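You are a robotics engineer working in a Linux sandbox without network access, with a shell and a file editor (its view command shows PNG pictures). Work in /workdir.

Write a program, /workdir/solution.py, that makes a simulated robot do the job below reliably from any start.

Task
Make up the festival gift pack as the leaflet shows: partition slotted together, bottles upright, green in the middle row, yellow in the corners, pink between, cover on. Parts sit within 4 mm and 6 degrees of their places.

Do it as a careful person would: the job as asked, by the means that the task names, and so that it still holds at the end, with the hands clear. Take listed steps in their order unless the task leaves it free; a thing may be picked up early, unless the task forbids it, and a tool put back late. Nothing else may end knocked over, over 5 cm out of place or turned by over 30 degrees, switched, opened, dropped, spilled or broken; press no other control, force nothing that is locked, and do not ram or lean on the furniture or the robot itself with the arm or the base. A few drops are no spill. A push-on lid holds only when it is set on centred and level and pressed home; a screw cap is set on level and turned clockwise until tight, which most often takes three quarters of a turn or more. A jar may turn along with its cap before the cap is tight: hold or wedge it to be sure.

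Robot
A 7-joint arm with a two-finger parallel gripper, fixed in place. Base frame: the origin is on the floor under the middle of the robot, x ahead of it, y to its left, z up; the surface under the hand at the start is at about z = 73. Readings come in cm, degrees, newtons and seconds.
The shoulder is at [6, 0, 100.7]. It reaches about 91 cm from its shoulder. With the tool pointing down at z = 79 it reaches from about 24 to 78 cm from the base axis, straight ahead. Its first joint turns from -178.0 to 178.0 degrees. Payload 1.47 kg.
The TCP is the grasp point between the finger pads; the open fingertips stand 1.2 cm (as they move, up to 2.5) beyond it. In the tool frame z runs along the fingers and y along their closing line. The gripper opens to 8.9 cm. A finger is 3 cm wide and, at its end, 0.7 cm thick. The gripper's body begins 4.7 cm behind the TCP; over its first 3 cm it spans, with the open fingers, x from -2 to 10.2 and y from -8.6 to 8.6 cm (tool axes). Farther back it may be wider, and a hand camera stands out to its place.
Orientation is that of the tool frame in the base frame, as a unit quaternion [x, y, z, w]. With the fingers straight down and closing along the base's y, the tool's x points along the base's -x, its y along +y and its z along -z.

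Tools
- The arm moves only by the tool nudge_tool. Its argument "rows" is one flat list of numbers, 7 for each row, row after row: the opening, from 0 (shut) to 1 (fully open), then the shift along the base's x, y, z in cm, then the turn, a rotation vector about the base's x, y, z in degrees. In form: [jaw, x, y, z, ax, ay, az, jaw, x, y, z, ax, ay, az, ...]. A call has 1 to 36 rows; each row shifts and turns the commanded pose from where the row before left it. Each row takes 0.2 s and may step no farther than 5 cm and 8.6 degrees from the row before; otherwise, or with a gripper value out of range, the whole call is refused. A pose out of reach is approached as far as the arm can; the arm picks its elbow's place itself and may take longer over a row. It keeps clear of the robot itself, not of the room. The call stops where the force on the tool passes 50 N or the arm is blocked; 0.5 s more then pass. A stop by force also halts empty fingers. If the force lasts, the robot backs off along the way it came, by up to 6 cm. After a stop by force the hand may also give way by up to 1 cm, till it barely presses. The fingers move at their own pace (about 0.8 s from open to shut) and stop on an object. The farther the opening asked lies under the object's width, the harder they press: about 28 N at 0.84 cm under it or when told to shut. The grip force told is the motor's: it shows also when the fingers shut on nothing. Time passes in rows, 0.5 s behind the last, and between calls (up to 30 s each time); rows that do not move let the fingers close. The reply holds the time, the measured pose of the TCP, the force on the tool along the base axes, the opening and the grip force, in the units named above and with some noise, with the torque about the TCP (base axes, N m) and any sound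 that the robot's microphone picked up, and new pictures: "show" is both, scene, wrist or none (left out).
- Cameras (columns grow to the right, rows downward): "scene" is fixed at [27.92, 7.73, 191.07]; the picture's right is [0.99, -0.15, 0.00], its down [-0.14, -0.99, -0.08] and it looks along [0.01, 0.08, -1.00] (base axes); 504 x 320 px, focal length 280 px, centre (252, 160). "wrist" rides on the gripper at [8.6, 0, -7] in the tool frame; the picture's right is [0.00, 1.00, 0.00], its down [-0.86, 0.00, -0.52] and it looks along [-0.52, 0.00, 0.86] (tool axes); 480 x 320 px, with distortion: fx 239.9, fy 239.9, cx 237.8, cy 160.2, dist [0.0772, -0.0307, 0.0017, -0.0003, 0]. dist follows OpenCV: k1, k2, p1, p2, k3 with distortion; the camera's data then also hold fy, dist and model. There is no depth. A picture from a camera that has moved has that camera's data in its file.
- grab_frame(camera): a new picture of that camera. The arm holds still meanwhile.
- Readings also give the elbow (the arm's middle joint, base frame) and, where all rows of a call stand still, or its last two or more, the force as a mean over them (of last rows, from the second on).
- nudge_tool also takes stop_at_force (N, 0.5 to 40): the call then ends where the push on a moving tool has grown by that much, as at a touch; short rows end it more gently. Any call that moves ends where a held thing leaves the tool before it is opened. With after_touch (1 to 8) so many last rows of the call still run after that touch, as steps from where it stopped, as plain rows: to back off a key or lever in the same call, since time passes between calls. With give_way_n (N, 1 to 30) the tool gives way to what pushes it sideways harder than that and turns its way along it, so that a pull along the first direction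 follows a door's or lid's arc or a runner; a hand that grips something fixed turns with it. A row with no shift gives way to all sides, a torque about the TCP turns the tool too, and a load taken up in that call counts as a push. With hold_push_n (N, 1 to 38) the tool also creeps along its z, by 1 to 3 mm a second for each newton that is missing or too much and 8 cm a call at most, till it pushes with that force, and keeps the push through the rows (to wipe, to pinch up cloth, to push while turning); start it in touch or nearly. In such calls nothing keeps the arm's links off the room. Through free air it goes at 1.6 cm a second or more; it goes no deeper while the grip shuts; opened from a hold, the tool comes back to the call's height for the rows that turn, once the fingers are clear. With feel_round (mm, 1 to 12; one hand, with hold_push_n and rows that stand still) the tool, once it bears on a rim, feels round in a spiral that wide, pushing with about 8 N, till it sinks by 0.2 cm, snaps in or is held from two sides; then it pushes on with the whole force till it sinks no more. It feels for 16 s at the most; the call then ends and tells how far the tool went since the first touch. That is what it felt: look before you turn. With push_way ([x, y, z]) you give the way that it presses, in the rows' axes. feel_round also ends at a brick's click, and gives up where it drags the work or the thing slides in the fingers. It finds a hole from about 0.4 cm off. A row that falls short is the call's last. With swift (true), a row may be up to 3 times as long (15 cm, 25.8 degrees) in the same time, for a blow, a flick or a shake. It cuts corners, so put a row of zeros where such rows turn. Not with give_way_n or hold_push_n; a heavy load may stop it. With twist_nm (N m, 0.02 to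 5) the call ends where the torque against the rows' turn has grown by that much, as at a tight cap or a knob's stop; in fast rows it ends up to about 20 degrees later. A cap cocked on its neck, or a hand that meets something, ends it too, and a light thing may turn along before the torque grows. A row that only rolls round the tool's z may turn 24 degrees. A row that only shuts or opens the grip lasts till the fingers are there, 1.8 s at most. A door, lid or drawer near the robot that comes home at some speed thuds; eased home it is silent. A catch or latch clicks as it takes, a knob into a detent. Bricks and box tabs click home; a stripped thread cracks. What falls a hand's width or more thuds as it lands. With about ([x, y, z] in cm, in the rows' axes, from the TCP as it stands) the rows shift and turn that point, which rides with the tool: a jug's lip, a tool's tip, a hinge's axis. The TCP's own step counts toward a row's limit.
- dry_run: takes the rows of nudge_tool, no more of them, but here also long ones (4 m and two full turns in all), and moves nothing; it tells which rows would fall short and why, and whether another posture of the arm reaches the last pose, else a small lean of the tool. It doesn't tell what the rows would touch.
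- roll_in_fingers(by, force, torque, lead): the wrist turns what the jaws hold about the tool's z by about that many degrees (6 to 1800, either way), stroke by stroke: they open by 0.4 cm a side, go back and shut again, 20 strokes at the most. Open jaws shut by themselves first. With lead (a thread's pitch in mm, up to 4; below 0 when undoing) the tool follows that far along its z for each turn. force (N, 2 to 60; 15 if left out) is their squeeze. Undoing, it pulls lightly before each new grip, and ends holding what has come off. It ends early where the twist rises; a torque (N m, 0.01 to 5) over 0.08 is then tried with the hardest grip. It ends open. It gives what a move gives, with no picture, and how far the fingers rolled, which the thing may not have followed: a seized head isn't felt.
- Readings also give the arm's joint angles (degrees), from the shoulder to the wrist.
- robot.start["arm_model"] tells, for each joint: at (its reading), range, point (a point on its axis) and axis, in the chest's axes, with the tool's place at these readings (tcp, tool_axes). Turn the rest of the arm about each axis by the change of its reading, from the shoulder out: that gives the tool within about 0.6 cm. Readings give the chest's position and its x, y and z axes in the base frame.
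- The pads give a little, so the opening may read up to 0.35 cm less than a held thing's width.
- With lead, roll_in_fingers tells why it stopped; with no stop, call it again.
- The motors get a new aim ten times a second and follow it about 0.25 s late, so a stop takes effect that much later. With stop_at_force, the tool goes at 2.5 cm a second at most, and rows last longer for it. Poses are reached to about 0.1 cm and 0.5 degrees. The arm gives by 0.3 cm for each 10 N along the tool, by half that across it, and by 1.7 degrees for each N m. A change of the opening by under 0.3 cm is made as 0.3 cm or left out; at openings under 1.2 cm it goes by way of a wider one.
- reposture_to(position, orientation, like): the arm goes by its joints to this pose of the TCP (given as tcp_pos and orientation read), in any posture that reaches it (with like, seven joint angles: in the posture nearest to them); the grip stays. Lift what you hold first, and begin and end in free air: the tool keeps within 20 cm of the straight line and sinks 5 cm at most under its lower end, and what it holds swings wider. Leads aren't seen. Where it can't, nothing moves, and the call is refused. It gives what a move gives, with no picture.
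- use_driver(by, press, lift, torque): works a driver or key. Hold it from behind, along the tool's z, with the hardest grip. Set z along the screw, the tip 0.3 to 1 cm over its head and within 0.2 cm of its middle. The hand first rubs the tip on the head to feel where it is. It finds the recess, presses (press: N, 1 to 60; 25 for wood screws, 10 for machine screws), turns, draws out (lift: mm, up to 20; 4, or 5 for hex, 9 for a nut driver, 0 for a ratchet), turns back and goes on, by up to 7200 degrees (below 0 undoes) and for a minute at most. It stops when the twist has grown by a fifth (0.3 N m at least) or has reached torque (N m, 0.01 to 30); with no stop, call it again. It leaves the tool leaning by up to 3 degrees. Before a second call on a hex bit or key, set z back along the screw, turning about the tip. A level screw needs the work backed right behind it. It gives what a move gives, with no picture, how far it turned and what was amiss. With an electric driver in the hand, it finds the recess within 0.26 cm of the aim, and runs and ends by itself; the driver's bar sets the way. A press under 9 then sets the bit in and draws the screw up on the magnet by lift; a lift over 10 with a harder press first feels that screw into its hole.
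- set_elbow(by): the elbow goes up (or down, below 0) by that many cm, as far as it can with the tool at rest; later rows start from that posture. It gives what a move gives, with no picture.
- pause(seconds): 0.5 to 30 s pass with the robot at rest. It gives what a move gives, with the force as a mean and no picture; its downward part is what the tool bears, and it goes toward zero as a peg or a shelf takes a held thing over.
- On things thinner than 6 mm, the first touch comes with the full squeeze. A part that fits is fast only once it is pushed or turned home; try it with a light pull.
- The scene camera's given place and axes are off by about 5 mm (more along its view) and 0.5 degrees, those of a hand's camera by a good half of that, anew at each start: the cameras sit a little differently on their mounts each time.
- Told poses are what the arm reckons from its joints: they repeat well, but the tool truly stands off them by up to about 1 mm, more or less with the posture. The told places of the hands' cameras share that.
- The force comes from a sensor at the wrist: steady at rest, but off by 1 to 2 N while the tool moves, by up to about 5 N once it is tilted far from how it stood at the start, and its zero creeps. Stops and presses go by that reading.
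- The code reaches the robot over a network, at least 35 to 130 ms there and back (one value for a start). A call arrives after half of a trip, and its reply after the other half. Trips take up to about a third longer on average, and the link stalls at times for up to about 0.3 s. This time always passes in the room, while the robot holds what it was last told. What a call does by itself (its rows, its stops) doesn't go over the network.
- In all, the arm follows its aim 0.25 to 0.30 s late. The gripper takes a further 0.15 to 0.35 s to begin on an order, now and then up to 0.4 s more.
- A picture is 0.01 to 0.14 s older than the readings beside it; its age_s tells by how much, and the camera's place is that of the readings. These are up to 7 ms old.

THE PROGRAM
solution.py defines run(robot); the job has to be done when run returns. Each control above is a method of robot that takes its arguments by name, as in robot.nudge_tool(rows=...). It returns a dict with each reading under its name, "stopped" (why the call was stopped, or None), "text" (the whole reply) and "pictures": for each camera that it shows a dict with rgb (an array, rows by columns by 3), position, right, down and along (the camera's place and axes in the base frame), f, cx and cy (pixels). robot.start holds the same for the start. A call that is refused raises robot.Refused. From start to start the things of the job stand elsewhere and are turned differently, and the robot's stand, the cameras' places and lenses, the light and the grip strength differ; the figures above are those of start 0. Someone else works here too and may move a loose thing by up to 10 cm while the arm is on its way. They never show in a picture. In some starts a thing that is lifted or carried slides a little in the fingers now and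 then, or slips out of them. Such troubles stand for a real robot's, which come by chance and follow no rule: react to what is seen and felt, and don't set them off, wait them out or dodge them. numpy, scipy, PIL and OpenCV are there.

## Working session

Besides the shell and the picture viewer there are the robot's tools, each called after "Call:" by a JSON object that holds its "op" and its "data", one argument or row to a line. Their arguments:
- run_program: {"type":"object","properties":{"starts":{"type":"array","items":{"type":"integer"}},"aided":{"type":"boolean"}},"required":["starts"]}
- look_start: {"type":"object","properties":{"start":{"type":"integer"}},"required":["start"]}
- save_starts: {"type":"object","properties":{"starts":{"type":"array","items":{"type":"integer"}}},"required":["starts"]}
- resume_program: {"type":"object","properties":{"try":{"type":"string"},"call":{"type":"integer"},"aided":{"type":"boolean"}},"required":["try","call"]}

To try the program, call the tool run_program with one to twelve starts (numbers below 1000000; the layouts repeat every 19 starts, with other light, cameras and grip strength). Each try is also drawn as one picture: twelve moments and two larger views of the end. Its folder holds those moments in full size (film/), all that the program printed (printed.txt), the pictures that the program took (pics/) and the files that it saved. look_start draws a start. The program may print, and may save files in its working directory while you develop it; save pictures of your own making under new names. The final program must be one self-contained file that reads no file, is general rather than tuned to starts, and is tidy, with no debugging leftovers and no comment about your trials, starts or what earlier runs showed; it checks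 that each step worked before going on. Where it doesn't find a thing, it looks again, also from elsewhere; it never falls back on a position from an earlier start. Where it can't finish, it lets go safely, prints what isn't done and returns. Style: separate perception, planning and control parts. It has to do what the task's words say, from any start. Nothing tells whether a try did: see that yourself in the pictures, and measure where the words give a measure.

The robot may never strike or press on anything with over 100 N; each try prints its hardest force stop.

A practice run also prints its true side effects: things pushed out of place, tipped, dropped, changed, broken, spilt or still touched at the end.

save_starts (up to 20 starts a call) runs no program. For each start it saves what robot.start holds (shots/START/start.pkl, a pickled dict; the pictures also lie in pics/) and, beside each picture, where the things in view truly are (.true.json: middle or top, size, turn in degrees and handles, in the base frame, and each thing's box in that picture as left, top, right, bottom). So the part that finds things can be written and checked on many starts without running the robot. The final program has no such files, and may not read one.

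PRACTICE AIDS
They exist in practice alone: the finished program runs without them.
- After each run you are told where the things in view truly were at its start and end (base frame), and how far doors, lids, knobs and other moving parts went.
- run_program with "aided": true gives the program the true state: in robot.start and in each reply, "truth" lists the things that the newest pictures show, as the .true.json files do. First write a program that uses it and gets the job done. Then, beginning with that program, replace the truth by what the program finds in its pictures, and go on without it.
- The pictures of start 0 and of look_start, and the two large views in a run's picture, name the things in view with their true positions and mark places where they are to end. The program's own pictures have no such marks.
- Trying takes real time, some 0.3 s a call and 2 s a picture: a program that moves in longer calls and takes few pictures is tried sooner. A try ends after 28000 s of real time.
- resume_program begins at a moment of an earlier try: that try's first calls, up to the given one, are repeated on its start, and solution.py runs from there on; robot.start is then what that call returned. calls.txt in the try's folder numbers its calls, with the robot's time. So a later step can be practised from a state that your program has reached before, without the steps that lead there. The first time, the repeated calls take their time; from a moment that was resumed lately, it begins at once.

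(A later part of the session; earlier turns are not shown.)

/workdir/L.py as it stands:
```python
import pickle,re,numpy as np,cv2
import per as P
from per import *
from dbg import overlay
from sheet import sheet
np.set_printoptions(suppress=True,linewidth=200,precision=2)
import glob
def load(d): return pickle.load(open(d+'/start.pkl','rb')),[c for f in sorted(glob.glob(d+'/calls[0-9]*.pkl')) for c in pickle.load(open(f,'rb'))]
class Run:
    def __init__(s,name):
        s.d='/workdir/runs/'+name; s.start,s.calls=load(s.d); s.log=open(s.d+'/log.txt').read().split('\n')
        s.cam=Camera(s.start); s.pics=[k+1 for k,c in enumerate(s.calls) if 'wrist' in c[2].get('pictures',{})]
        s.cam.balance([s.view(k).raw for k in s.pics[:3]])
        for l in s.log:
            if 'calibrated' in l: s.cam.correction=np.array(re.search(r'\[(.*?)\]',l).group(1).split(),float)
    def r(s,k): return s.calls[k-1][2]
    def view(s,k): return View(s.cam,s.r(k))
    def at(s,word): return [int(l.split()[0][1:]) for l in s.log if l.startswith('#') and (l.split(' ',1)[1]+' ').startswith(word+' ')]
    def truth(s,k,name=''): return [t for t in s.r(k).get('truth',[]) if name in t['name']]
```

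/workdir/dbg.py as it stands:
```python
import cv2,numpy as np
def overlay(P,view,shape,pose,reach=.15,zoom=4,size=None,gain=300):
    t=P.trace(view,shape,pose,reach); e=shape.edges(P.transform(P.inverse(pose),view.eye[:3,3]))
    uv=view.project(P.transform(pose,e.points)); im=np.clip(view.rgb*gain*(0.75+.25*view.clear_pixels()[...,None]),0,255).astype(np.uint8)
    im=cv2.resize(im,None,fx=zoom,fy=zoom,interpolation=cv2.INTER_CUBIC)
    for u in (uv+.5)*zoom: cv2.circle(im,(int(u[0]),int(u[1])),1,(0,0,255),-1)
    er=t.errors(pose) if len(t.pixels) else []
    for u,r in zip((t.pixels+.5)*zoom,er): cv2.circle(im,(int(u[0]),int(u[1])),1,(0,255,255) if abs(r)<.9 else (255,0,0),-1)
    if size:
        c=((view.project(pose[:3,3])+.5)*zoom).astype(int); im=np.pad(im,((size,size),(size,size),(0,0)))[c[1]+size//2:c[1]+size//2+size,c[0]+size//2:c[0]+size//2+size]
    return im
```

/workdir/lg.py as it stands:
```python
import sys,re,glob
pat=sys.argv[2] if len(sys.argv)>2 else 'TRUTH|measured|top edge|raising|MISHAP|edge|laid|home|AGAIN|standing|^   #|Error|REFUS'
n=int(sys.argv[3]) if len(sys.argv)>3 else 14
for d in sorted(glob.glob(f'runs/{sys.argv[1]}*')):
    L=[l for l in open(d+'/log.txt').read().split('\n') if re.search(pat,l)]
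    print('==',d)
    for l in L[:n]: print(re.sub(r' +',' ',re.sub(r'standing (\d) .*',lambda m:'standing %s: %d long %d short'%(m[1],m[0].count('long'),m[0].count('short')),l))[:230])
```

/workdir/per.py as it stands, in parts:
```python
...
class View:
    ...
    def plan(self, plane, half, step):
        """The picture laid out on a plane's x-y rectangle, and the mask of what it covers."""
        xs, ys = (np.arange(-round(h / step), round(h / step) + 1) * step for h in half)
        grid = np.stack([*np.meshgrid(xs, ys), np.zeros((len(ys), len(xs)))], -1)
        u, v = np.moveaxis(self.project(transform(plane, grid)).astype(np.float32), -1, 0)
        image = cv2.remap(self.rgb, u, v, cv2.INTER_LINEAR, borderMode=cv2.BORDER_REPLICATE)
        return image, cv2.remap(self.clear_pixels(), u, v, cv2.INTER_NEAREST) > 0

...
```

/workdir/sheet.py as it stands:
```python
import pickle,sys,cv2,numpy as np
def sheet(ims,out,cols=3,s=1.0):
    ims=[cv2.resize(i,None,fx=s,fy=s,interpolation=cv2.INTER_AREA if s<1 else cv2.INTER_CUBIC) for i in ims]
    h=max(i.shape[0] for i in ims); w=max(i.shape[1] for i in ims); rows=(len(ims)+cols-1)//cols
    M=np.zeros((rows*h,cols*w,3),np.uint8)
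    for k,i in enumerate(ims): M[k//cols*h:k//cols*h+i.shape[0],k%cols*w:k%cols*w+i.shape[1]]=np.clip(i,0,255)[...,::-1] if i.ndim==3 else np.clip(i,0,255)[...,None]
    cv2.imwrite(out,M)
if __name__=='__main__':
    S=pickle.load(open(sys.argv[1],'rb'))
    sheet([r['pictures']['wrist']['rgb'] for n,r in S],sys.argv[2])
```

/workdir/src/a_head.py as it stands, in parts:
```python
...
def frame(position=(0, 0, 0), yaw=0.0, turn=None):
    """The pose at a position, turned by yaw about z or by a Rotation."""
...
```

Call:
{"op": "run_program", "data": {
  "starts": [0,3,4,6,7,11,12,2],
  "aided": true
}}

```text
start 0: the program ran to its end; ended at 676 s after 275 calls; force stops 0; side effects: none; picture: runs/026_start0/film.png
truly, at the start (base frame, cm): gift pack base middle [31.3, 34.1, 76.0], turned 71.0 degrees; gift pack cover middle [16.3, 65.4, 79.5], turned -38.0 degrees; long partition strip middle [8.3, 55.0, 76.8], turned -38.0 degrees; long partition strip middle [9.7, 56.8, 76.8], turned -38.0 degrees; short partition strip middle [4.1, 49.6, 76.8], turned -38.0 degrees; short partition strip middle [5.5, 51.4, 76.8], turned -38.0 degrees; short partition strip middle [6.9, 53.2, 76.8], turned -38.0 degrees; mango sherbet bottle middle [49.2, 1.7, 80.0], turned 72.0 degrees; rose sherbet bottle middle [54.8, -4.0, 80.0], turned 63.0 degrees; rose sherbet bottle middle [60.3, 1.3, 80.0], turned 45.0 degrees; mango sherbet bottle middle [54.6, 7.0, 80.0], turned 54.0 degrees; khus sherbet bottle middle [41.6, 7.7, 80.0], turned -62.0 degrees; khus sherbet bottle middle [48.9, 14.6, 80.0], turned 51.0 degrees; khus sherbet bottle middle [54.5, 18.0, 80.0], turned 45.0 degrees; khus sherbet bottle middle [59.9, 23.4, 80.0], turned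 27.0 degrees; mango sherbet bottle middle [60.1, 12.3, 80.0], turned 36.0 degrees
truly, at the end (base frame, cm): gift pack base middle [31.3, 34.2, 76.0], turned 70.0 degrees; gift pack cover middle [16.3, 65.3, 79.5], turned -38.0 degrees; long partition strip middle [28.8, 35.1, 76.8], turned 70.0 degrees; long partition strip middle [33.8, 33.4, 76.8], turned -110.0 degrees; short partition strip middle [31.3, 34.3, 76.8], turned 160.0 degrees; short partition strip middle [33.0, 39.3, 76.8], turned 160.0 degrees; short partition strip middle [29.5, 29.3, 76.8], turned 160.0 degrees; mango sherbet bottle middle [49.2, 1.7, 80.0], turned 72.0 degrees; rose sherbet bottle middle [54.8, -4.0, 80.0], turned 63.0 degrees; rose sherbet bottle middle [60.3, 1.3, 80.0], turned 45.0 degrees; mango sherbet bottle middle [54.6, 7.0, 80.0], turned 54.0 degrees; khus sherbet bottle middle [41.6, 7.7, 80.0], turned -62.0 degrees; khus sherbet bottle middle [48.9, 14.6, 80.0], turned 51.0 degrees; khus sherbet bottle middle [54.5, 18.0, 80.0], turned 45.0 degrees; khus sherbet bottle middle [59.9, 23.4, 80.0], turned 27.0 degrees; mango sherbet bottle middle [60.1, 12.3, 80.0], turned 36.0 degrees
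long strip: the part slipped out of the fingers
long strip: the part slipped out of the fingers
short strip: the part slipped out of the fingers
short strip: the part slipped out of the fingers
short strip: the part slipped out of the fingers
The gift pack is made up.

start 3: the program ran to its end; ended at 133 s after 52 calls; force stops 0; side effects: none; picture: runs/026_start3/film.png
truly, at the start (base frame, cm): gift pack base middle [32.9, 51.5, 76.0], turned 107.0 degrees; gift pack cover middle [14.8, 80.3, 79.5], turned -39.0 degrees; long partition strip middle [6.6, 70.1, 76.8], turned -39.0 degrees; long partition strip middle [8.0, 71.9, 76.8], turned -39.0 degrees; short partition strip middle [2.3, 64.7, 76.8], turned -39.0 degrees; short partition strip middle [3.7, 66.5, 76.8], turned -39.0 degrees; short partition strip middle [5.2, 68.3, 76.8], turned -39.0 degrees; mango sherbet bottle middle [44.6, 20.2, 80.0], turned 20.0 degrees; rose sherbet bottle middle [50.6, 13.6, 80.0], turned 57.0 degrees; rose sherbet bottle middle [56.5, 18.4, 80.0], turned 39.0 degrees; mango sherbet bottle middle [51.4, 24.6, 80.0], turned 48.0 degrees; khus sherbet bottle middle [40.4, 26.0, 80.0], turned 12.0 degrees; khus sherbet bottle middle [46.3, 30.8, 80.0], turned 57.0 degrees; khus sherbet bottle middle [52.2, 35.6, 80.0], turned 39.0 degrees; khus sherbet bottle middle [56.5, 40.9, 80.0], turned -122.0 degrees; mango sherbet bottle middle [57.1, 31.4, 80.0], turned -140.0 degrees
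truly, at the end (base frame, cm): gift pack base middle [32.9, 51.5, 76.0], turned 107.0 degrees; gift pack cover middle [14.8, 80.3, 79.5], turned -39.0 degrees; long partition strip middle [7.5, 71.0, 78.0], turned -39.0 degrees; long partition strip middle [8.1, 72.0, 76.8], turned -39.0 degrees; short partition strip middle [2.3, 64.7, 76.8], turned -39.0 degrees; short partition strip middle [3.7, 66.5, 76.8], turned -39.0 degrees; short partition strip middle [5.2, 68.3, 76.8], turned -39.0 degrees; mango sherbet bottle middle [44.6, 20.2, 80.0], turned 20.0 degrees; rose sherbet bottle middle [56.5, 18.4, 80.0], turned 39.0 degrees; mango sherbet bottle middle [51.4, 24.6, 80.0], turned 48.0 degrees; khus sherbet bottle middle [46.3, 30.8, 80.0], turned 57.0 degrees; khus sherbet bottle middle [52.2, 35.6, 80.0], turned 39.0 degrees; khus sherbet bottle middle [56.5, 40.9, 80.0], turned -122.0 degrees; mango sherbet bottle middle [57.1, 31.4, 80.0], turned -140.0 degrees; rose sherbet bottle middle [62.3, 23.2, 80.0], turned 21.0 degrees; rose sherbet bottle middle [68.2, 28.0, 80.0], turned 66.0 degrees
long strip: the part slipped out of the fingers
Stopped: a strip has fallen where the fingers cannot get round it.
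Not put in place: long strip, long strip, short strip, short strip, short strip, green bottle, green bottle, green bottle, green bottle, pink bottle, pink bottle, pink bottle, pink bottle, yellow bottle, yellow bottle, yellow bottle, yellow bottle, cover

start 4: the program ran to its end; ended at 169 s after 63 calls; force stops 0; side effects: none; picture: runs/026_start4/film.png
truly, at the start (base frame, cm): gift pack base middle [30.3, 38.8, 76.0], turned -145.0 degrees; gift pack cover middle [18.5, 64.2, 79.5], turned -47.0 degrees; long partition strip middle [8.8, 55.4, 76.8], turned -47.0 degrees; long partition strip middle [10.5, 56.9, 76.8], turned -47.0 degrees; short partition strip middle [3.8, 50.7, 76.8], turned -47.0 degrees; short partition strip middle [5.4, 52.2, 76.8], turned -47.0 degrees; short partition strip middle [7.1, 53.8, 76.8], turned -47.0 degrees; mango sherbet bottle middle [53.8, -0.3, 80.0], turned 82.0 degrees; rose sherbet bottle middle [60.3, -4.9, 80.0], turned 73.0 degrees; rose sherbet bottle middle [64.7, 1.4, 80.0], turned 55.0 degrees; mango sherbet bottle middle [58.1, 5.9, 80.0], turned 64.0 degrees; khus sherbet bottle middle [47.2, 4.2, 80.0], turned 28.0 degrees; khus sherbet bottle middle [51.5, 10.5, 80.0], turned 73.0 degrees; khus sherbet bottle middle [55.8, 16.7, 80.0], turned 55.0 degrees; khus sherbet bottle middle [60.2, 23.0, 80.0], turned 37.0 degrees; mango sherbet bottle middle [62.4, 12.2, 80.0], turned 46.0 degrees
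truly, at the end (base frame, cm): gift pack base middle [30.3, 38.8, 76.0], turned -145.0 degrees; gift pack cover middle [18.5, 64.2, 79.5], turned -47.0 degrees; long partition strip middle [28.5, 41.5, 77.5], turned -76.0 degrees; long partition strip middle [10.5, 56.9, 76.8], turned -47.0 degrees; short partition strip middle [3.8, 50.7, 76.8], turned -47.0 degrees; short partition strip middle [5.4, 52.2, 76.8], turned -47.0 degrees; short partition strip middle [7.1, 53.8, 76.8], turned -47.0 degrees; mango sherbet bottle middle [53.8, -0.3, 80.0], turned 82.0 degrees; rose sherbet bottle middle [60.3, -4.9, 80.0], turned 73.0 degrees; rose sherbet bottle middle [64.7, 1.4, 80.0], turned 55.0 degrees; mango sherbet bottle middle [58.1, 5.9, 80.0], turned 64.0 degrees; khus sherbet bottle middle [47.2, 4.2, 80.0], turned 28.0 degrees; mango sherbet bottle middle [62.4, 12.2, 80.0], turned 46.0 degrees; rose sherbet bottle middle [69.0, 7.6, 80.0], turned 37.0 degrees; rose sherbet bottle middle [73.3, 13.9, 80.0], turned 82.0 degrees; mango sherbet bottle middle [66.7, 18.4, 80.0], turned 28.0 degrees
long strip: the part slipped out of the fingers
long strip: the arm fell short of its aim
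Stopped: the arm fell short of its aim.
Not put in place: long strip, long strip, short strip, short strip, short strip, green bottle, green bottle, green bottle, green bottle, pink bottle, pink bottle, pink bottle, pink bottle, yellow bottle, yellow bottle, yellow bottle, yellow bottle, cover

start 6: the program ran to its end; ended at 427 s after 156 calls; force stops 0; side effects: none; picture: runs/026_start6/film.png
truly, at the start (base frame, cm): gift pack base middle [33.3, 37.3, 76.0], turned 41.0 degrees; gift pack cover middle [15.6, 65.8, 79.5], turned -45.0 degrees; long partition strip middle [6.3, 56.6, 76.8], turned -45.0 degrees; long partition strip middle [7.9, 58.2, 76.8], turned -45.0 degrees; short partition strip middle [1.4, 51.7, 76.8], turned -45.0 degrees; short partition strip middle [3.0, 53.3, 76.8], turned -45.0 degrees; short partition strip middle [4.7, 55.0, 76.8], turned -45.0 degrees; mango sherbet bottle middle [47.6, 6.8, 80.0], turned 74.0 degrees; rose sherbet bottle middle [53.9, -0.4, 80.0], turned 155.0 degrees; rose sherbet bottle middle [58.6, 7.0, 80.0], turned 47.0 degrees; mango sherbet bottle middle [52.7, 12.4, 80.0], turned 56.0 degrees; khus sherbet bottle middle [41.7, 12.2, 80.0], turned 20.0 degrees; khus sherbet bottle middle [46.8, 17.8, 80.0], turned 65.0 degrees; khus sherbet bottle middle [51.9, 23.4, 80.0], turned 47.0 degrees; khus sherbet bottle middle [57.1, 29.0, 80.0], turned 29.0 degrees; mango sherbet bottle middle [57.8, 18.0, 80.0], turned 38.0 degrees
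truly, at the end (base frame, cm): gift pack base middle [33.3, 37.3, 76.0], turned 41.0 degrees; gift pack cover middle [14.7, 65.0, 79.5], turned -42.0 degrees; long partition strip middle [31.6, 39.3, 76.8], turned -139.0 degrees; long partition strip middle [23.8, 49.4, 73.1], turned -131.0 degrees; short partition strip middle [1.2, 50.2, 76.8], turned -42.0 degrees; short partition strip middle [2.3, 52.4, 76.8], turned -42.0 degrees; short partition strip middle [4.3, 53.6, 76.8], turned -42.0 degrees; mango sherbet bottle middle [47.6, 6.8, 80.0], turned 74.0 degrees; rose sherbet bottle middle [53.9, -0.4, 80.0], turned 155.0 degrees; rose sherbet bottle middle [58.6, 7.0, 80.0], turned 47.0 degrees; mango sherbet bottle middle [52.7, 12.4, 80.0], turned 56.0 degrees; khus sherbet bottle middle [41.7, 12.2, 80.0], turned 20.0 degrees; khus sherbet bottle middle [46.8, 17.8, 80.0], turned 65.0 degrees; khus sherbet bottle middle [51.9, 23.4, 80.0], turned 47.0 degrees; khus sherbet bottle middle [57.1, 29.0, 80.0], turned 29.0 degrees; mango sherbet bottle middle [57.8, 18.0, 80.0], turned 38.0 degrees
long strip: the part slipped out of the fingers
long strip: the part slipped out of the fingers
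long strip: the fingers did not get hold of the fallen strip
Stopped: a strip has fallen where the fingers cannot get round it.
Not put in place: long strip, short strip, short strip, short strip, green bottle, green bottle, green bottle, green bottle, pink bottle, pink bottle, pink bottle, pink bottle, yellow bottle, yellow bottle, yellow bottle, yellow bottle, cover

start 7: the program ran to its end; ended at 1041 s after 426 calls; force stops 0; side effects: none; picture: runs/026_start7/film.png
truly, at the start (base frame, cm): gift pack base middle [40.9, 34.5, 76.0], turned -134.0 degrees; gift pack cover middle [28.0, 64.9, 79.5], turned -63.0 degrees; long partition strip middle [16.3, 58.9, 76.8], turned -63.0 degrees; long partition strip middle [18.4, 60.0, 76.8], turned -63.0 degrees; short partition strip middle [10.2, 55.8, 76.8], turned -63.0 degrees; short partition strip middle [12.3, 56.8, 76.8], turned -63.0 degrees; short partition strip middle [14.3, 57.9, 76.8], turned -63.0 degrees; mango sherbet bottle middle [57.6, 4.7, 80.0], turned -44.0 degrees; rose sherbet bottle middle [63.5, 0.8, 80.0], turned 59.0 degrees; rose sherbet bottle middle [69.3, 5.8, 80.0], turned 41.0 degrees; mango sherbet bottle middle [64.0, 11.9, 80.0], turned 50.0 degrees; khus sherbet bottle middle [53.0, 12.9, 80.0], turned 14.0 degrees; khus sherbet bottle middle [58.7, 17.9, 80.0], turned 59.0 degrees; khus sherbet bottle middle [64.5, 22.9, 80.0], turned 41.0 degrees; khus sherbet bottle middle [70.2, 27.9, 80.0], turned 23.0 degrees; mango sherbet bottle middle [69.7, 16.9, 80.0], turned 32.0 degrees
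truly, at the end (base frame, cm): gift pack base middle [40.9, 34.6, 76.0], turned -134.0 degrees; gift pack cover middle [27.8, 64.8, 79.5], turned -63.0 degrees; long partition strip middle [38.9, 36.5, 76.8], turned -134.0 degrees; long partition strip middle [42.8, 32.8, 76.8], turned -134.0 degrees; short partition strip middle [40.8, 34.6, 76.8], turned 137.0 degrees; short partition strip middle [6.1, 53.8, 73.1], turned -63.0 degrees; short partition strip middle [14.1, 57.7, 76.8], turned -63.0 degrees; mango sherbet bottle middle [57.6, 4.7, 80.0], turned -44.0 degrees; rose sherbet bottle middle [63.5, 0.8, 80.0], turned 59.0 degrees; rose sherbet bottle middle [69.3, 5.8, 80.0], turned 41.0 degrees; mango sherbet bottle middle [64.0, 11.9, 80.0], turned 50.0 degrees; khus sherbet bottle middle [53.0, 12.9, 80.0], turned 14.0 degrees; khus sherbet bottle middle [58.7, 17.9, 80.0], turned 59.0 degrees; khus sherbet bottle middle [64.5, 22.9, 80.0], turned 41.0 degrees; khus sherbet bottle middle [70.2, 27.9, 80.0], turned 23.0 degrees; mango sherbet bottle middle [69.7, 16.9, 80.0], turned 32.0 degrees
long strip: the part slipped out of the fingers
long strip: the part slipped out of the fingers
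short strip: the part slipped out of the fingers
short strip: the part slipped out of the fingers
short strip: the fingers met something on their way down
short strip: the fingers met something on their way down
short strip: the fingers met something on their way down
short strip: the fingers met something on their way down
short strip: the fingers met something on their way down
short strip: the fingers met something on their way down
short strip: the fingers met something on their way down
Stopped: the short strip could not be put in its place.
Not put in place: short strip, short strip, green bottle, green bottle, green bottle, green bottle, pink bottle, pink bottle, pink bottle, pink bottle, yellow bottle, yellow bottle, yellow bottle, yellow bottle, cover

start 11: the program ran to its end; ended at 838 s after 364 calls; force stops 0; side effects: none; picture: runs/026_start11/film.png
truly, at the start (base frame, cm): gift pack base middle [34.8, 30.1, 76.0], turned 4.0 degrees; gift pack cover middle [22.2, 59.7, 79.5], turned -43.0 degrees; long partition strip middle [13.2, 50.1, 76.8], turned -43.0 degrees; long partition strip middle [14.8, 51.8, 76.8], turned -43.0 degrees; short partition strip middle [8.5, 45.1, 76.8], turned -43.0 degrees; short partition strip middle [10.1, 46.8, 76.8], turned -43.0 degrees; short partition strip middle [11.7, 48.5, 76.8], turned -43.0 degrees; mango sherbet bottle middle [55.1, -2.1, 80.0], turned -60.0 degrees; rose sherbet bottle middle [64.1, -8.8, 80.0], turned 49.0 degrees; rose sherbet bottle middle [68.3, -2.2, 80.0], turned 46.0 degrees; mango sherbet bottle middle [62.6, 3.4, 80.0], turned 55.0 degrees; khus sherbet bottle middle [50.1, 3.1, 80.0], turned 121.0 degrees; khus sherbet bottle middle [56.9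, 9.0, 80.0], turned 64.0 degrees; khus sherbet bottle middle [62.2, 14.4, 80.0], turned 46.0 degrees; khus sherbet bottle middle [67.5, 19.8, 80.0], turned 28.0 degrees; mango sherbet bottle middle [67.9, 8.8, 80.0], turned 37.0 degrees
truly, at the end (base frame, cm): gift pack base middle [34.8, 30.1, 76.0], turned 4.0 degrees; gift pack cover middle [22.3, 59.9, 79.5], turned -43.0 degrees; long partition strip middle [34.5, 32.8, 76.8], turned -176.0 degrees; long partition strip middle [34.9, 27.5, 76.8], turned -176.0 degrees; short partition strip middle [7.3, 43.7, 74.9], turned -43.0 degrees; short partition strip middle [10.2, 46.9, 76.8], turned -43.0 degrees; short partition strip middle [11.9, 48.5, 76.8], turned -43.0 degrees; mango sherbet bottle middle [55.1, -2.1, 80.0], turned -60.0 degrees; rose sherbet bottle middle [64.1, -8.8, 80.0], turned 49.0 degrees; rose sherbet bottle middle [68.3, -2.2, 80.0], turned 46.0 degrees; mango sherbet bottle middle [62.6, 3.4, 80.0], turned 55.0 degrees; khus sherbet bottle middle [50.1, 3.1, 80.0], turned 121.0 degrees; khus sherbet bottle middle [56.9, 9.0, 80.0], turned 64.0 degrees; khus sherbet bottle middle [62.2, 14.4, 80.0], turned 46.0 degrees; khus sherbet bottle middle [67.5, 19.8, 80.0], turned 28.0 degrees; mango sherbet bottle middle [67.9, 8.8, 80.0], turned 37.0 degrees
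long strip: the part slipped out of the fingers
long strip: the part slipped out of the fingers
short strip: the part slipped out of the fingers
short strip: the fingers did not get hold of the fallen strip
short strip: the fingers did not get hold of the fallen strip
short strip: the fingers did not get hold of the fallen strip
short strip: the fingers did not get hold of the fallen strip
short strip: the fingers did not get hold of the fallen strip
short strip: the fingers did not get hold of the fallen strip
short strip: the fingers did not get hold of the fallen strip
Stopped: the short strip could not be put in its place.
Not put in place: short strip, short strip, short strip, green bottle, green bottle, green bottle, green bottle, pink bottle, pink bottle, pink bottle, pink bottle, yellow bottle, yellow bottle, yellow bottle, yellow bottle, cover

start 12: the program ran to its end; ended at 1096 s after 423 calls; force stops 0; side effects: none; picture: runs/026_start12/film.png
truly, at the start (base frame, cm): gift pack base middle [35.6, 47.2, 76.0], turned -163.0 degrees; gift pack cover middle [21.2, 74.5, 79.5], turned -50.0 degrees; long partition strip middle [11.2, 66.1, 76.8], turned -50.0 degrees; long partition strip middle [13.0, 67.5, 76.8], turned -50.0 degrees; short partition strip middle [5.9, 61.6, 76.8], turned -50.0 degrees; short partition strip middle [7.7, 63.1, 76.8], turned -50.0 degrees; short partition strip middle [9.4, 64.6, 76.8], turned -50.0 degrees; mango sherbet bottle middle [45.9, 17.7, 80.0], turned 81.0 degrees; rose sherbet bottle middle [52.4, 10.6, 80.0], turned -129.0 degrees; rose sherbet bottle middle [58.4, 17.2, 80.0], turned 38.0 degrees; mango sherbet bottle middle [53.5, 23.5, 80.0], turned 47.0 degrees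; khus sherbet bottle middle [42.6, 25.1, 80.0], turned 11.0 degrees; khus sherbet bottle middle [48.6, 29.8, 80.0], turned 56.0 degrees; khus sherbet bottle middle [54.6, 34.5, 80.0], turned 38.0 degrees; khus sherbet bottle middle [60.6, 39.1, 80.0], turned 20.0 degrees; mango sherbet bottle middle [59.5, 28.2, 80.0], turned 29.0 degrees
truly, at the end (base frame, cm): gift pack base middle [35.6, 47.2, 76.0], turned -163.0 degrees; gift pack cover middle [21.2, 74.5, 79.5], turned -50.0 degrees; long partition strip middle [34.9, 49.7, 76.8], turned -163.0 degrees; long partition strip middle [36.4, 44.6, 76.8], turned -163.0 degrees; short partition strip middle [35.6, 47.2, 76.8], turned -73.0 degrees; short partition strip middle [40.1, 52.5, 79.8], turned -69.0 degrees; short partition strip middle [9.4, 64.5, 76.8], turned -50.0 degrees; rose sherbet bottle middle [52.4, 10.6, 80.0], turned -129.0 degrees; rose sherbet bottle middle [58.4, 17.2, 80.0], turned 38.0 degrees; mango sherbet bottle middle [53.5, 23.5, 80.0], turned 47.0 degrees; khus sherbet bottle middle [42.6, 25.1, 80.0], turned 11.0 degrees; khus sherbet bottle middle [48.6, 29.8, 80.0], turned 56.0 degrees; khus sherbet bottle middle [54.6, 34.5, 80.0], turned 38.0 degrees; mango sherbet bottle middle [59.5, 28.2, 80.0], turned 29.0 degrees; rose sherbet bottle middle [64.4, 21.8, 80.0], turned 20.0 degrees; rose sherbet bottle middle [70.4, 26.5, 80.0], turned 65.0 degrees
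long strip: the part slipped out of the fingers
long strip: the part slipped out of the fingers
long strip: the arm fell short of its aim
While putting a part back: the arm fell short of its aim
short strip: the part slipped out of the fingers
short strip: the part slipped out of the fingers
short strip: the arm fell short of its aim
short strip: the arm fell short of its aim
short strip: the arm fell short of its aim
short strip: the arm fell short of its aim
short strip: the arm fell short of its aim
short strip: the arm fell short of its aim
Stopped: the arm fell short of its aim.
Not put in place: short strip, short strip, green bottle, green bottle, green bottle, green bottle, pink bottle, pink bottle, pink bottle, pink bottle, yellow bottle, yellow bottle, yellow bottle, yellow bottle, cover

start 2: the program ran to its end; ended at 822 s after 371 calls; force stops 0; side effects: none; picture: runs/026_start2/film.png
truly, at the start (base frame, cm): gift pack base middle [45.7, -1.2, 76.0], turned -86.0 degrees; gift pack cover middle [53.4, 32.1, 79.5], turned -89.0 degrees; long partition strip middle [40.3, 32.0, 76.8], turned -89.0 degrees; long partition strip middle [42.6, 32.0, 76.8], turned -89.0 degrees; short partition strip middle [33.4, 31.9, 76.8], turned -89.0 degrees; short partition strip middle [35.7, 31.9, 76.8], turned -89.0 degrees; short partition strip middle [38.0, 31.9, 76.8], turned -89.0 degrees; mango sherbet bottle middle [33.8, -33.6, 80.0], turned 39.0 degrees; rose sherbet bottle middle [33.9, -43.0, 80.0], turned -175.0 degrees; rose sherbet bottle middle [42.9, -39.9, 80.0], turned 12.0 degrees; mango sherbet bottle middle [41.3, -32.1, 80.0], turned 21.0 degrees; khus sherbet bottle middle [32.2, -25.8, 80.0], turned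 -15.0 degrees; khus sherbet bottle middle [39.6, -24.2, 80.0], turned 30.0 degrees; khus sherbet bottle middle [47.1, -22.7, 80.0], turned 12.0 degrees; khus sherbet bottle middle [54.5, -21.1, 80.0], turned -6.0 degrees; mango sherbet bottle middle [48.7, -30.5, 80.0], turned 3.0 degrees
truly, at the end (base frame, cm): gift pack base middle [45.6, -1.2, 76.0], turned -86.0 degrees; gift pack cover middle [52.4, 32.3, 79.5], turned -89.0 degrees; long partition strip middle [48.3, -1.1, 76.8], turned 94.0 degrees; long partition strip middle [43.0, -1.5, 76.8], turned 94.0 degrees; short partition strip middle [45.6, -1.3, 76.8], turned -176.0 degrees; short partition strip middle [46.0, -6.6, 76.8], turned 4.0 degrees; short partition strip middle [45.3, 4.0, 76.8], turned -176.0 degrees; mango sherbet bottle middle [33.8, -33.6, 80.0], turned 39.0 degrees; rose sherbet bottle middle [33.9, -43.0, 80.0], turned -175.0 degrees; rose sherbet bottle middle [42.9, -39.9, 80.0], turned 12.0 degrees; mango sherbet bottle middle [41.3, -32.1, 80.0], turned 21.0 degrees; khus sherbet bottle middle [32.2, -25.8, 80.0], turned -15.0 degrees; khus sherbet bottle middle [39.6, -24.2, 80.0], turned 30.0 degrees; khus sherbet bottle middle [47.1, -22.7, 80.0], turned 12.0 degrees; khus sherbet bottle middle [54.5, -21.1, 80.0], turned -6.0 degrees; mango sherbet bottle middle [48.7, -30.5, 80.0], turned 3.0 degrees
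long strip: the part slipped out of the fingers
long strip: the part slipped out of the fingers
short strip: the part slipped out of the fingers
short strip: the part slipped out of the fingers
short strip: the part slipped out of the fingers
The gift pack is made up.
```

```bash
cd /workdir && grep -h "regripped" runs/026*/log.txt | sed -E 's/ +/ /g; s/\[\[[^]]*\] yaw [^ ]* //; s/ sd \[[^]]*\]\]//' ; python lg.py 026_start[3467] "TRUTH \(\(|raising|edge|laid|MISHAP|AGAIN|^   #" 17 | cut -c1-190
```

```text
#65 regripped tilt 0.1 sup 0.96 n 27 [-0.01 0.05 0. ] (([-0.13 -0.09 -3.06] 0))
#123 regripped tilt 0.2 sup 0.71 n 19 [-0.08 -0.04 0. ] (([ 0.09 -0.05 -3.13] 0))
#65 regripped tilt 0.1 sup 0.57 n 27 [ 0.19 -0.03 0. ] (([-0.16 0.05 -3.13] 0))
#153 regripped tilt 0.5 sup 0.68 n 26 [0.1 0.04 0. ] (([-0.06 -0.11 -3.08] 0))
#225 regripped tilt 0.1 sup 1.00 n 25 [-0.07 0. 0. ] (([ 0.25 -0.05 -3.08] 0))
#295 regripped tilt 0.1 sup 1.00 n 27 [-0.36 -0. 0. ] (([ 0.25 0.02 -3.09] 0))
#64 regripped tilt 0.1 sup 0.57 n 25 [-0.09 -0.02 0. ] (([ 0.1 0.01 -3.14] 0))
#145 regripped tilt 0.1 sup 0.57 n 27 [0.15 0.04 0. ] (([-0.13 -0.05 -3.22] 0))
== runs/026_start3
#27 MISHAP the part slipped out of the fingers
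#35 TRUTH ((long (7.50 71.00 78.00) -39.00 28))
== runs/026_start4
#28 MISHAP the part slipped out of the fingers
#36 TRUTH ((long (28.50 41.50 77.50) -76.00 97))
#58 raising <[31.3 42.35 77.15] yaw -147.2 tilt 84.2> 96.16 lean 0 depth 1.15 askew -36.16 along 9.45 1.79
 #61 t=166.4 [35.26, 45.96, 94.81] gap 1.75 stop= ['out of reach, approached as far as the arm can: row 3 (row 3: the arm is stretched; short by 3.5 cm and 0.0 degrees)']
#61 MISHAP the arm fell short of its aim
 #62 t=167.8 [35.21, 45.89, 96.48] gap 1.75 stop= ['out of reach, approached as far as the arm can: row 2 (row 2: the arm is stretched; short by 0.8 cm and 0.0 degrees)']
 #63 t=168.7 [35.03, 45.8, 97.34] gap 1.75 stop= ['out of reach, approached as far as the arm can: row 2 (row 2: the arm is stretched; short by 0.8 cm and 0.0 degrees)']
== runs/026_start6
#27 MISHAP the part slipped out of the fingers
#35 TRUTH ((long (6.40 56.20 77.90) -45.00 8))
#51 raising <[ 6.39 55.73 80.86] yaw -45.6 tilt 7.0> 3.28 lean -8 depth 1.70 askew 0.00 along 0.00 0.95
#59 laid [ 0.03 -0.03 -0.05]
#86 MISHAP the part slipped out of the fingers
#94 TRUTH ((long (23.20 50.00 73.10) -138.00 90))
#122 edge touch True -24 -9.45 [-0.44 -0.06 -1.3 ] (0.04 0.02 0.00) [-0.3 0.3 0.3]
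#123 edges 0.00 [ 0.28 -0.57 6.98]
#124 MISHAP the fingers did not get hold of the fallen strip
#132 TRUTH ((long (23.80 49.40 73.10) -131.00 90))
== runs/026_start7
#28 MISHAP the part slipped out of the fingers
#91 MISHAP the part slipped out of the fingers
#99 TRUTH ((long (19.90 55.90 77.30) -63.00 133))
#127 edge touch False 8 -9.45 [-0.31 -0.02 0.87] (-0.08 0.13 0.01) [1. 0.5 0.4]
#128 edges 5.99 [0.96 0.39 0.55]
#131 laid [-0.04 0.01 0.8 ]
#132 raising <[18.01 59.79 83.09] yaw 117.0 tilt 90.0> -90.00 lean 0 depth 1.70 askew 30.00 along 0.00 1.93
#140 laid [-0.05 -0.05 -0.3 ]
#166 MISHAP the part slipped out of the fingers
#214 MISHAP the part slipped out of the fingers
#222 TRUTH ((short (6.10 53.80 73.10) -63.00 90))
#243 MISHAP the fingers met something on their way down
#251 TRUTH ((short (6.10 53.80 73.10) -63.00 90))
#272 MISHAP the fingers met something on their way down
#280 TRUTH ((short (6.10 53.80 73.10) -63.00 90))
#301 MISHAP the fingers met something on their way down
#309 TRUTH ((short (6.10 53.80 73.10) -63.00 90))
```

```bash
cd /workdir && python lg.py 026_start11 "TRUTH \(\(|raising|edge|laid|AGAIN|^   #" 9 | cut -c1-190;  python lg.py 026_start12 "TRUTH \(\(|raising|edge|laid|AGAIN|MISH|^   #" 22 | cut -c1-230
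```

```text
== runs/026_start11
 #27 t=68.0 [18.8, 47.43, 94.93] gap 0.81 stop= ['heard: thud']
#36 TRUTH ((long (14.90 46.70 78.10) -43.00 30))
#52 raising <[13.83 45.63 80.7 ] yaw 137.3 tilt 24.0> -24.01 lean 0 depth 1.70 askew 0.00 along 0.00 0.95
#60 laid [-0.05 0.01 0.15]
#142 TRUTH ((short (6.20 42.50 74.50) -43.00 116))
#163 edge touch True 0 0.00 [-0.2 0.07 -0.27] (0.03 -0.05 0.00) [ 0. -0.5 0.4]
#164 edges 0.00 [-0.42 -0.78 2.39]
#173 TRUTH ((short (6.80 43.20 74.70) -43.00 121))
#194 edge touch True 0 0.00 [-0.21 0.01 -0.49] (0.06 -0.03 0.02) [ 0.3 -0.4 0. ]
== runs/026_start12
#27 MISHAP the part slipped out of the fingers
#75 MISHAP the part slipped out of the fingers
#83 TRUTH ((long (27.40 57.80 73.70) -160.00 94))
#110 edge touch True 0 9.45 [0.01 0.12 0.67] (-0.01 0.00 -0.01) [ 0.1 -0.2 0.5]
#111 edges 6.02 [ 0.32 -0.96 2.75]
 #113 t=294.0 [11.76, 71.52, 90.12] gap 6.02 stop= ['out of reach, approached as far as the arm can: row 10 (row 10: the arm is stretched; short by 0.8 cm and 2.0 degrees)']
#113 MISHAP the arm fell short of its aim
 #114 t=295.1 [11.68, 71.33, 91.03] gap 6.02 stop= ['out of reach, approached as far as the arm can: row 2 (row 2: the arm is stretched; short by 1.0 cm and 0.0 degrees)']
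#124 TRUTH ((long (19.60 66.20 82.90) 146.00 90))
#139 raising <[17.74 63.66 83.1 ] yaw -31.8 tilt 87.0> 87.03 lean 24 depth 1.70 askew -27.03 along -5.67 2.13
#148 laid [ 0.04 -0.1 -0.22]
#174 MISHAP the part slipped out of the fingers
#222 MISHAP the part slipped out of the fingers
#230 TRUTH ((short (40.10 52.50 79.80) -69.00 91))
#252 raising <[42.78 53.47 79.62] yaw 15.1 tilt 89.1> 90.86 lean 24 depth 1.70 askew -40.86 along 1.36 2.95
 #255 t=661.8 [40.3, 45.53, 96.66] gap 2.91 stop= ['out of reach, approached as far as the arm can: row 2 (row 2: the arm is stretched; short by 0.6 cm and 0.0 degrees)']
#255 MISHAP the arm fell short of its aim
#263 TRUTH ((short (40.10 52.50 79.80) -69.00 91))
#285 raising <[42.8 53.45 79.67] yaw 22.5 tilt 89.8> 89.85 lean 24 depth 1.70 askew -39.85 along 1.36 2.88
 #288 t=745.8 [40.37, 45.57, 96.55] gap 2.85 stop= ['out of reach, approached as far as the arm can: row 2 (row 2: the arm is stretched; short by 0.5 cm and 0.0 degrees)']
#288 MISHAP the arm fell short of its aim
#296 TRUTH ((short (40.10 52.50 79.80) -69.00 91))
```

```bash
cd /workdir && python - <<'E'
from L import *
ims=[]
for name,ks in (('026_start7',None),('026_start11',None),('026_start2',None),('026_start3',None)):
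    R=Run(name); k=R.pics[0]
    tr=[t for kk in R.pics[:3] for t in R.truth(kk,'strip')]
    c=np.mean(np.unique([t['centre'] for t in tr],axis=0),0); yaw=tr[0]['yaw']
    best=max(R.pics[:3],key=lambda k:R.view(k).plan(frame((*c[:2],73.8),yaw),(25,28),0.5)[1].mean())
    im,kn=R.view(best).plan(frame((*c[:2],73.8),yaw),(25,28),0.1)
    im=np.ascontiguousarray(np.clip(im*320*kn[...,None],0,255).astype(np.uint8))
    for g in range(0,561,50): cv2.line(im,(0,g+30),(500,g+30),(255,0,0) if g!=250 else (0,255,0),1); cv2.line(im,(g,0),(g,560),(255,0,0) if g!=250 else (0,255,0),1)
    ims.append(im)
sheet(ims,'v/a.png',4,0.8)
E
```

```text
(no output)
```

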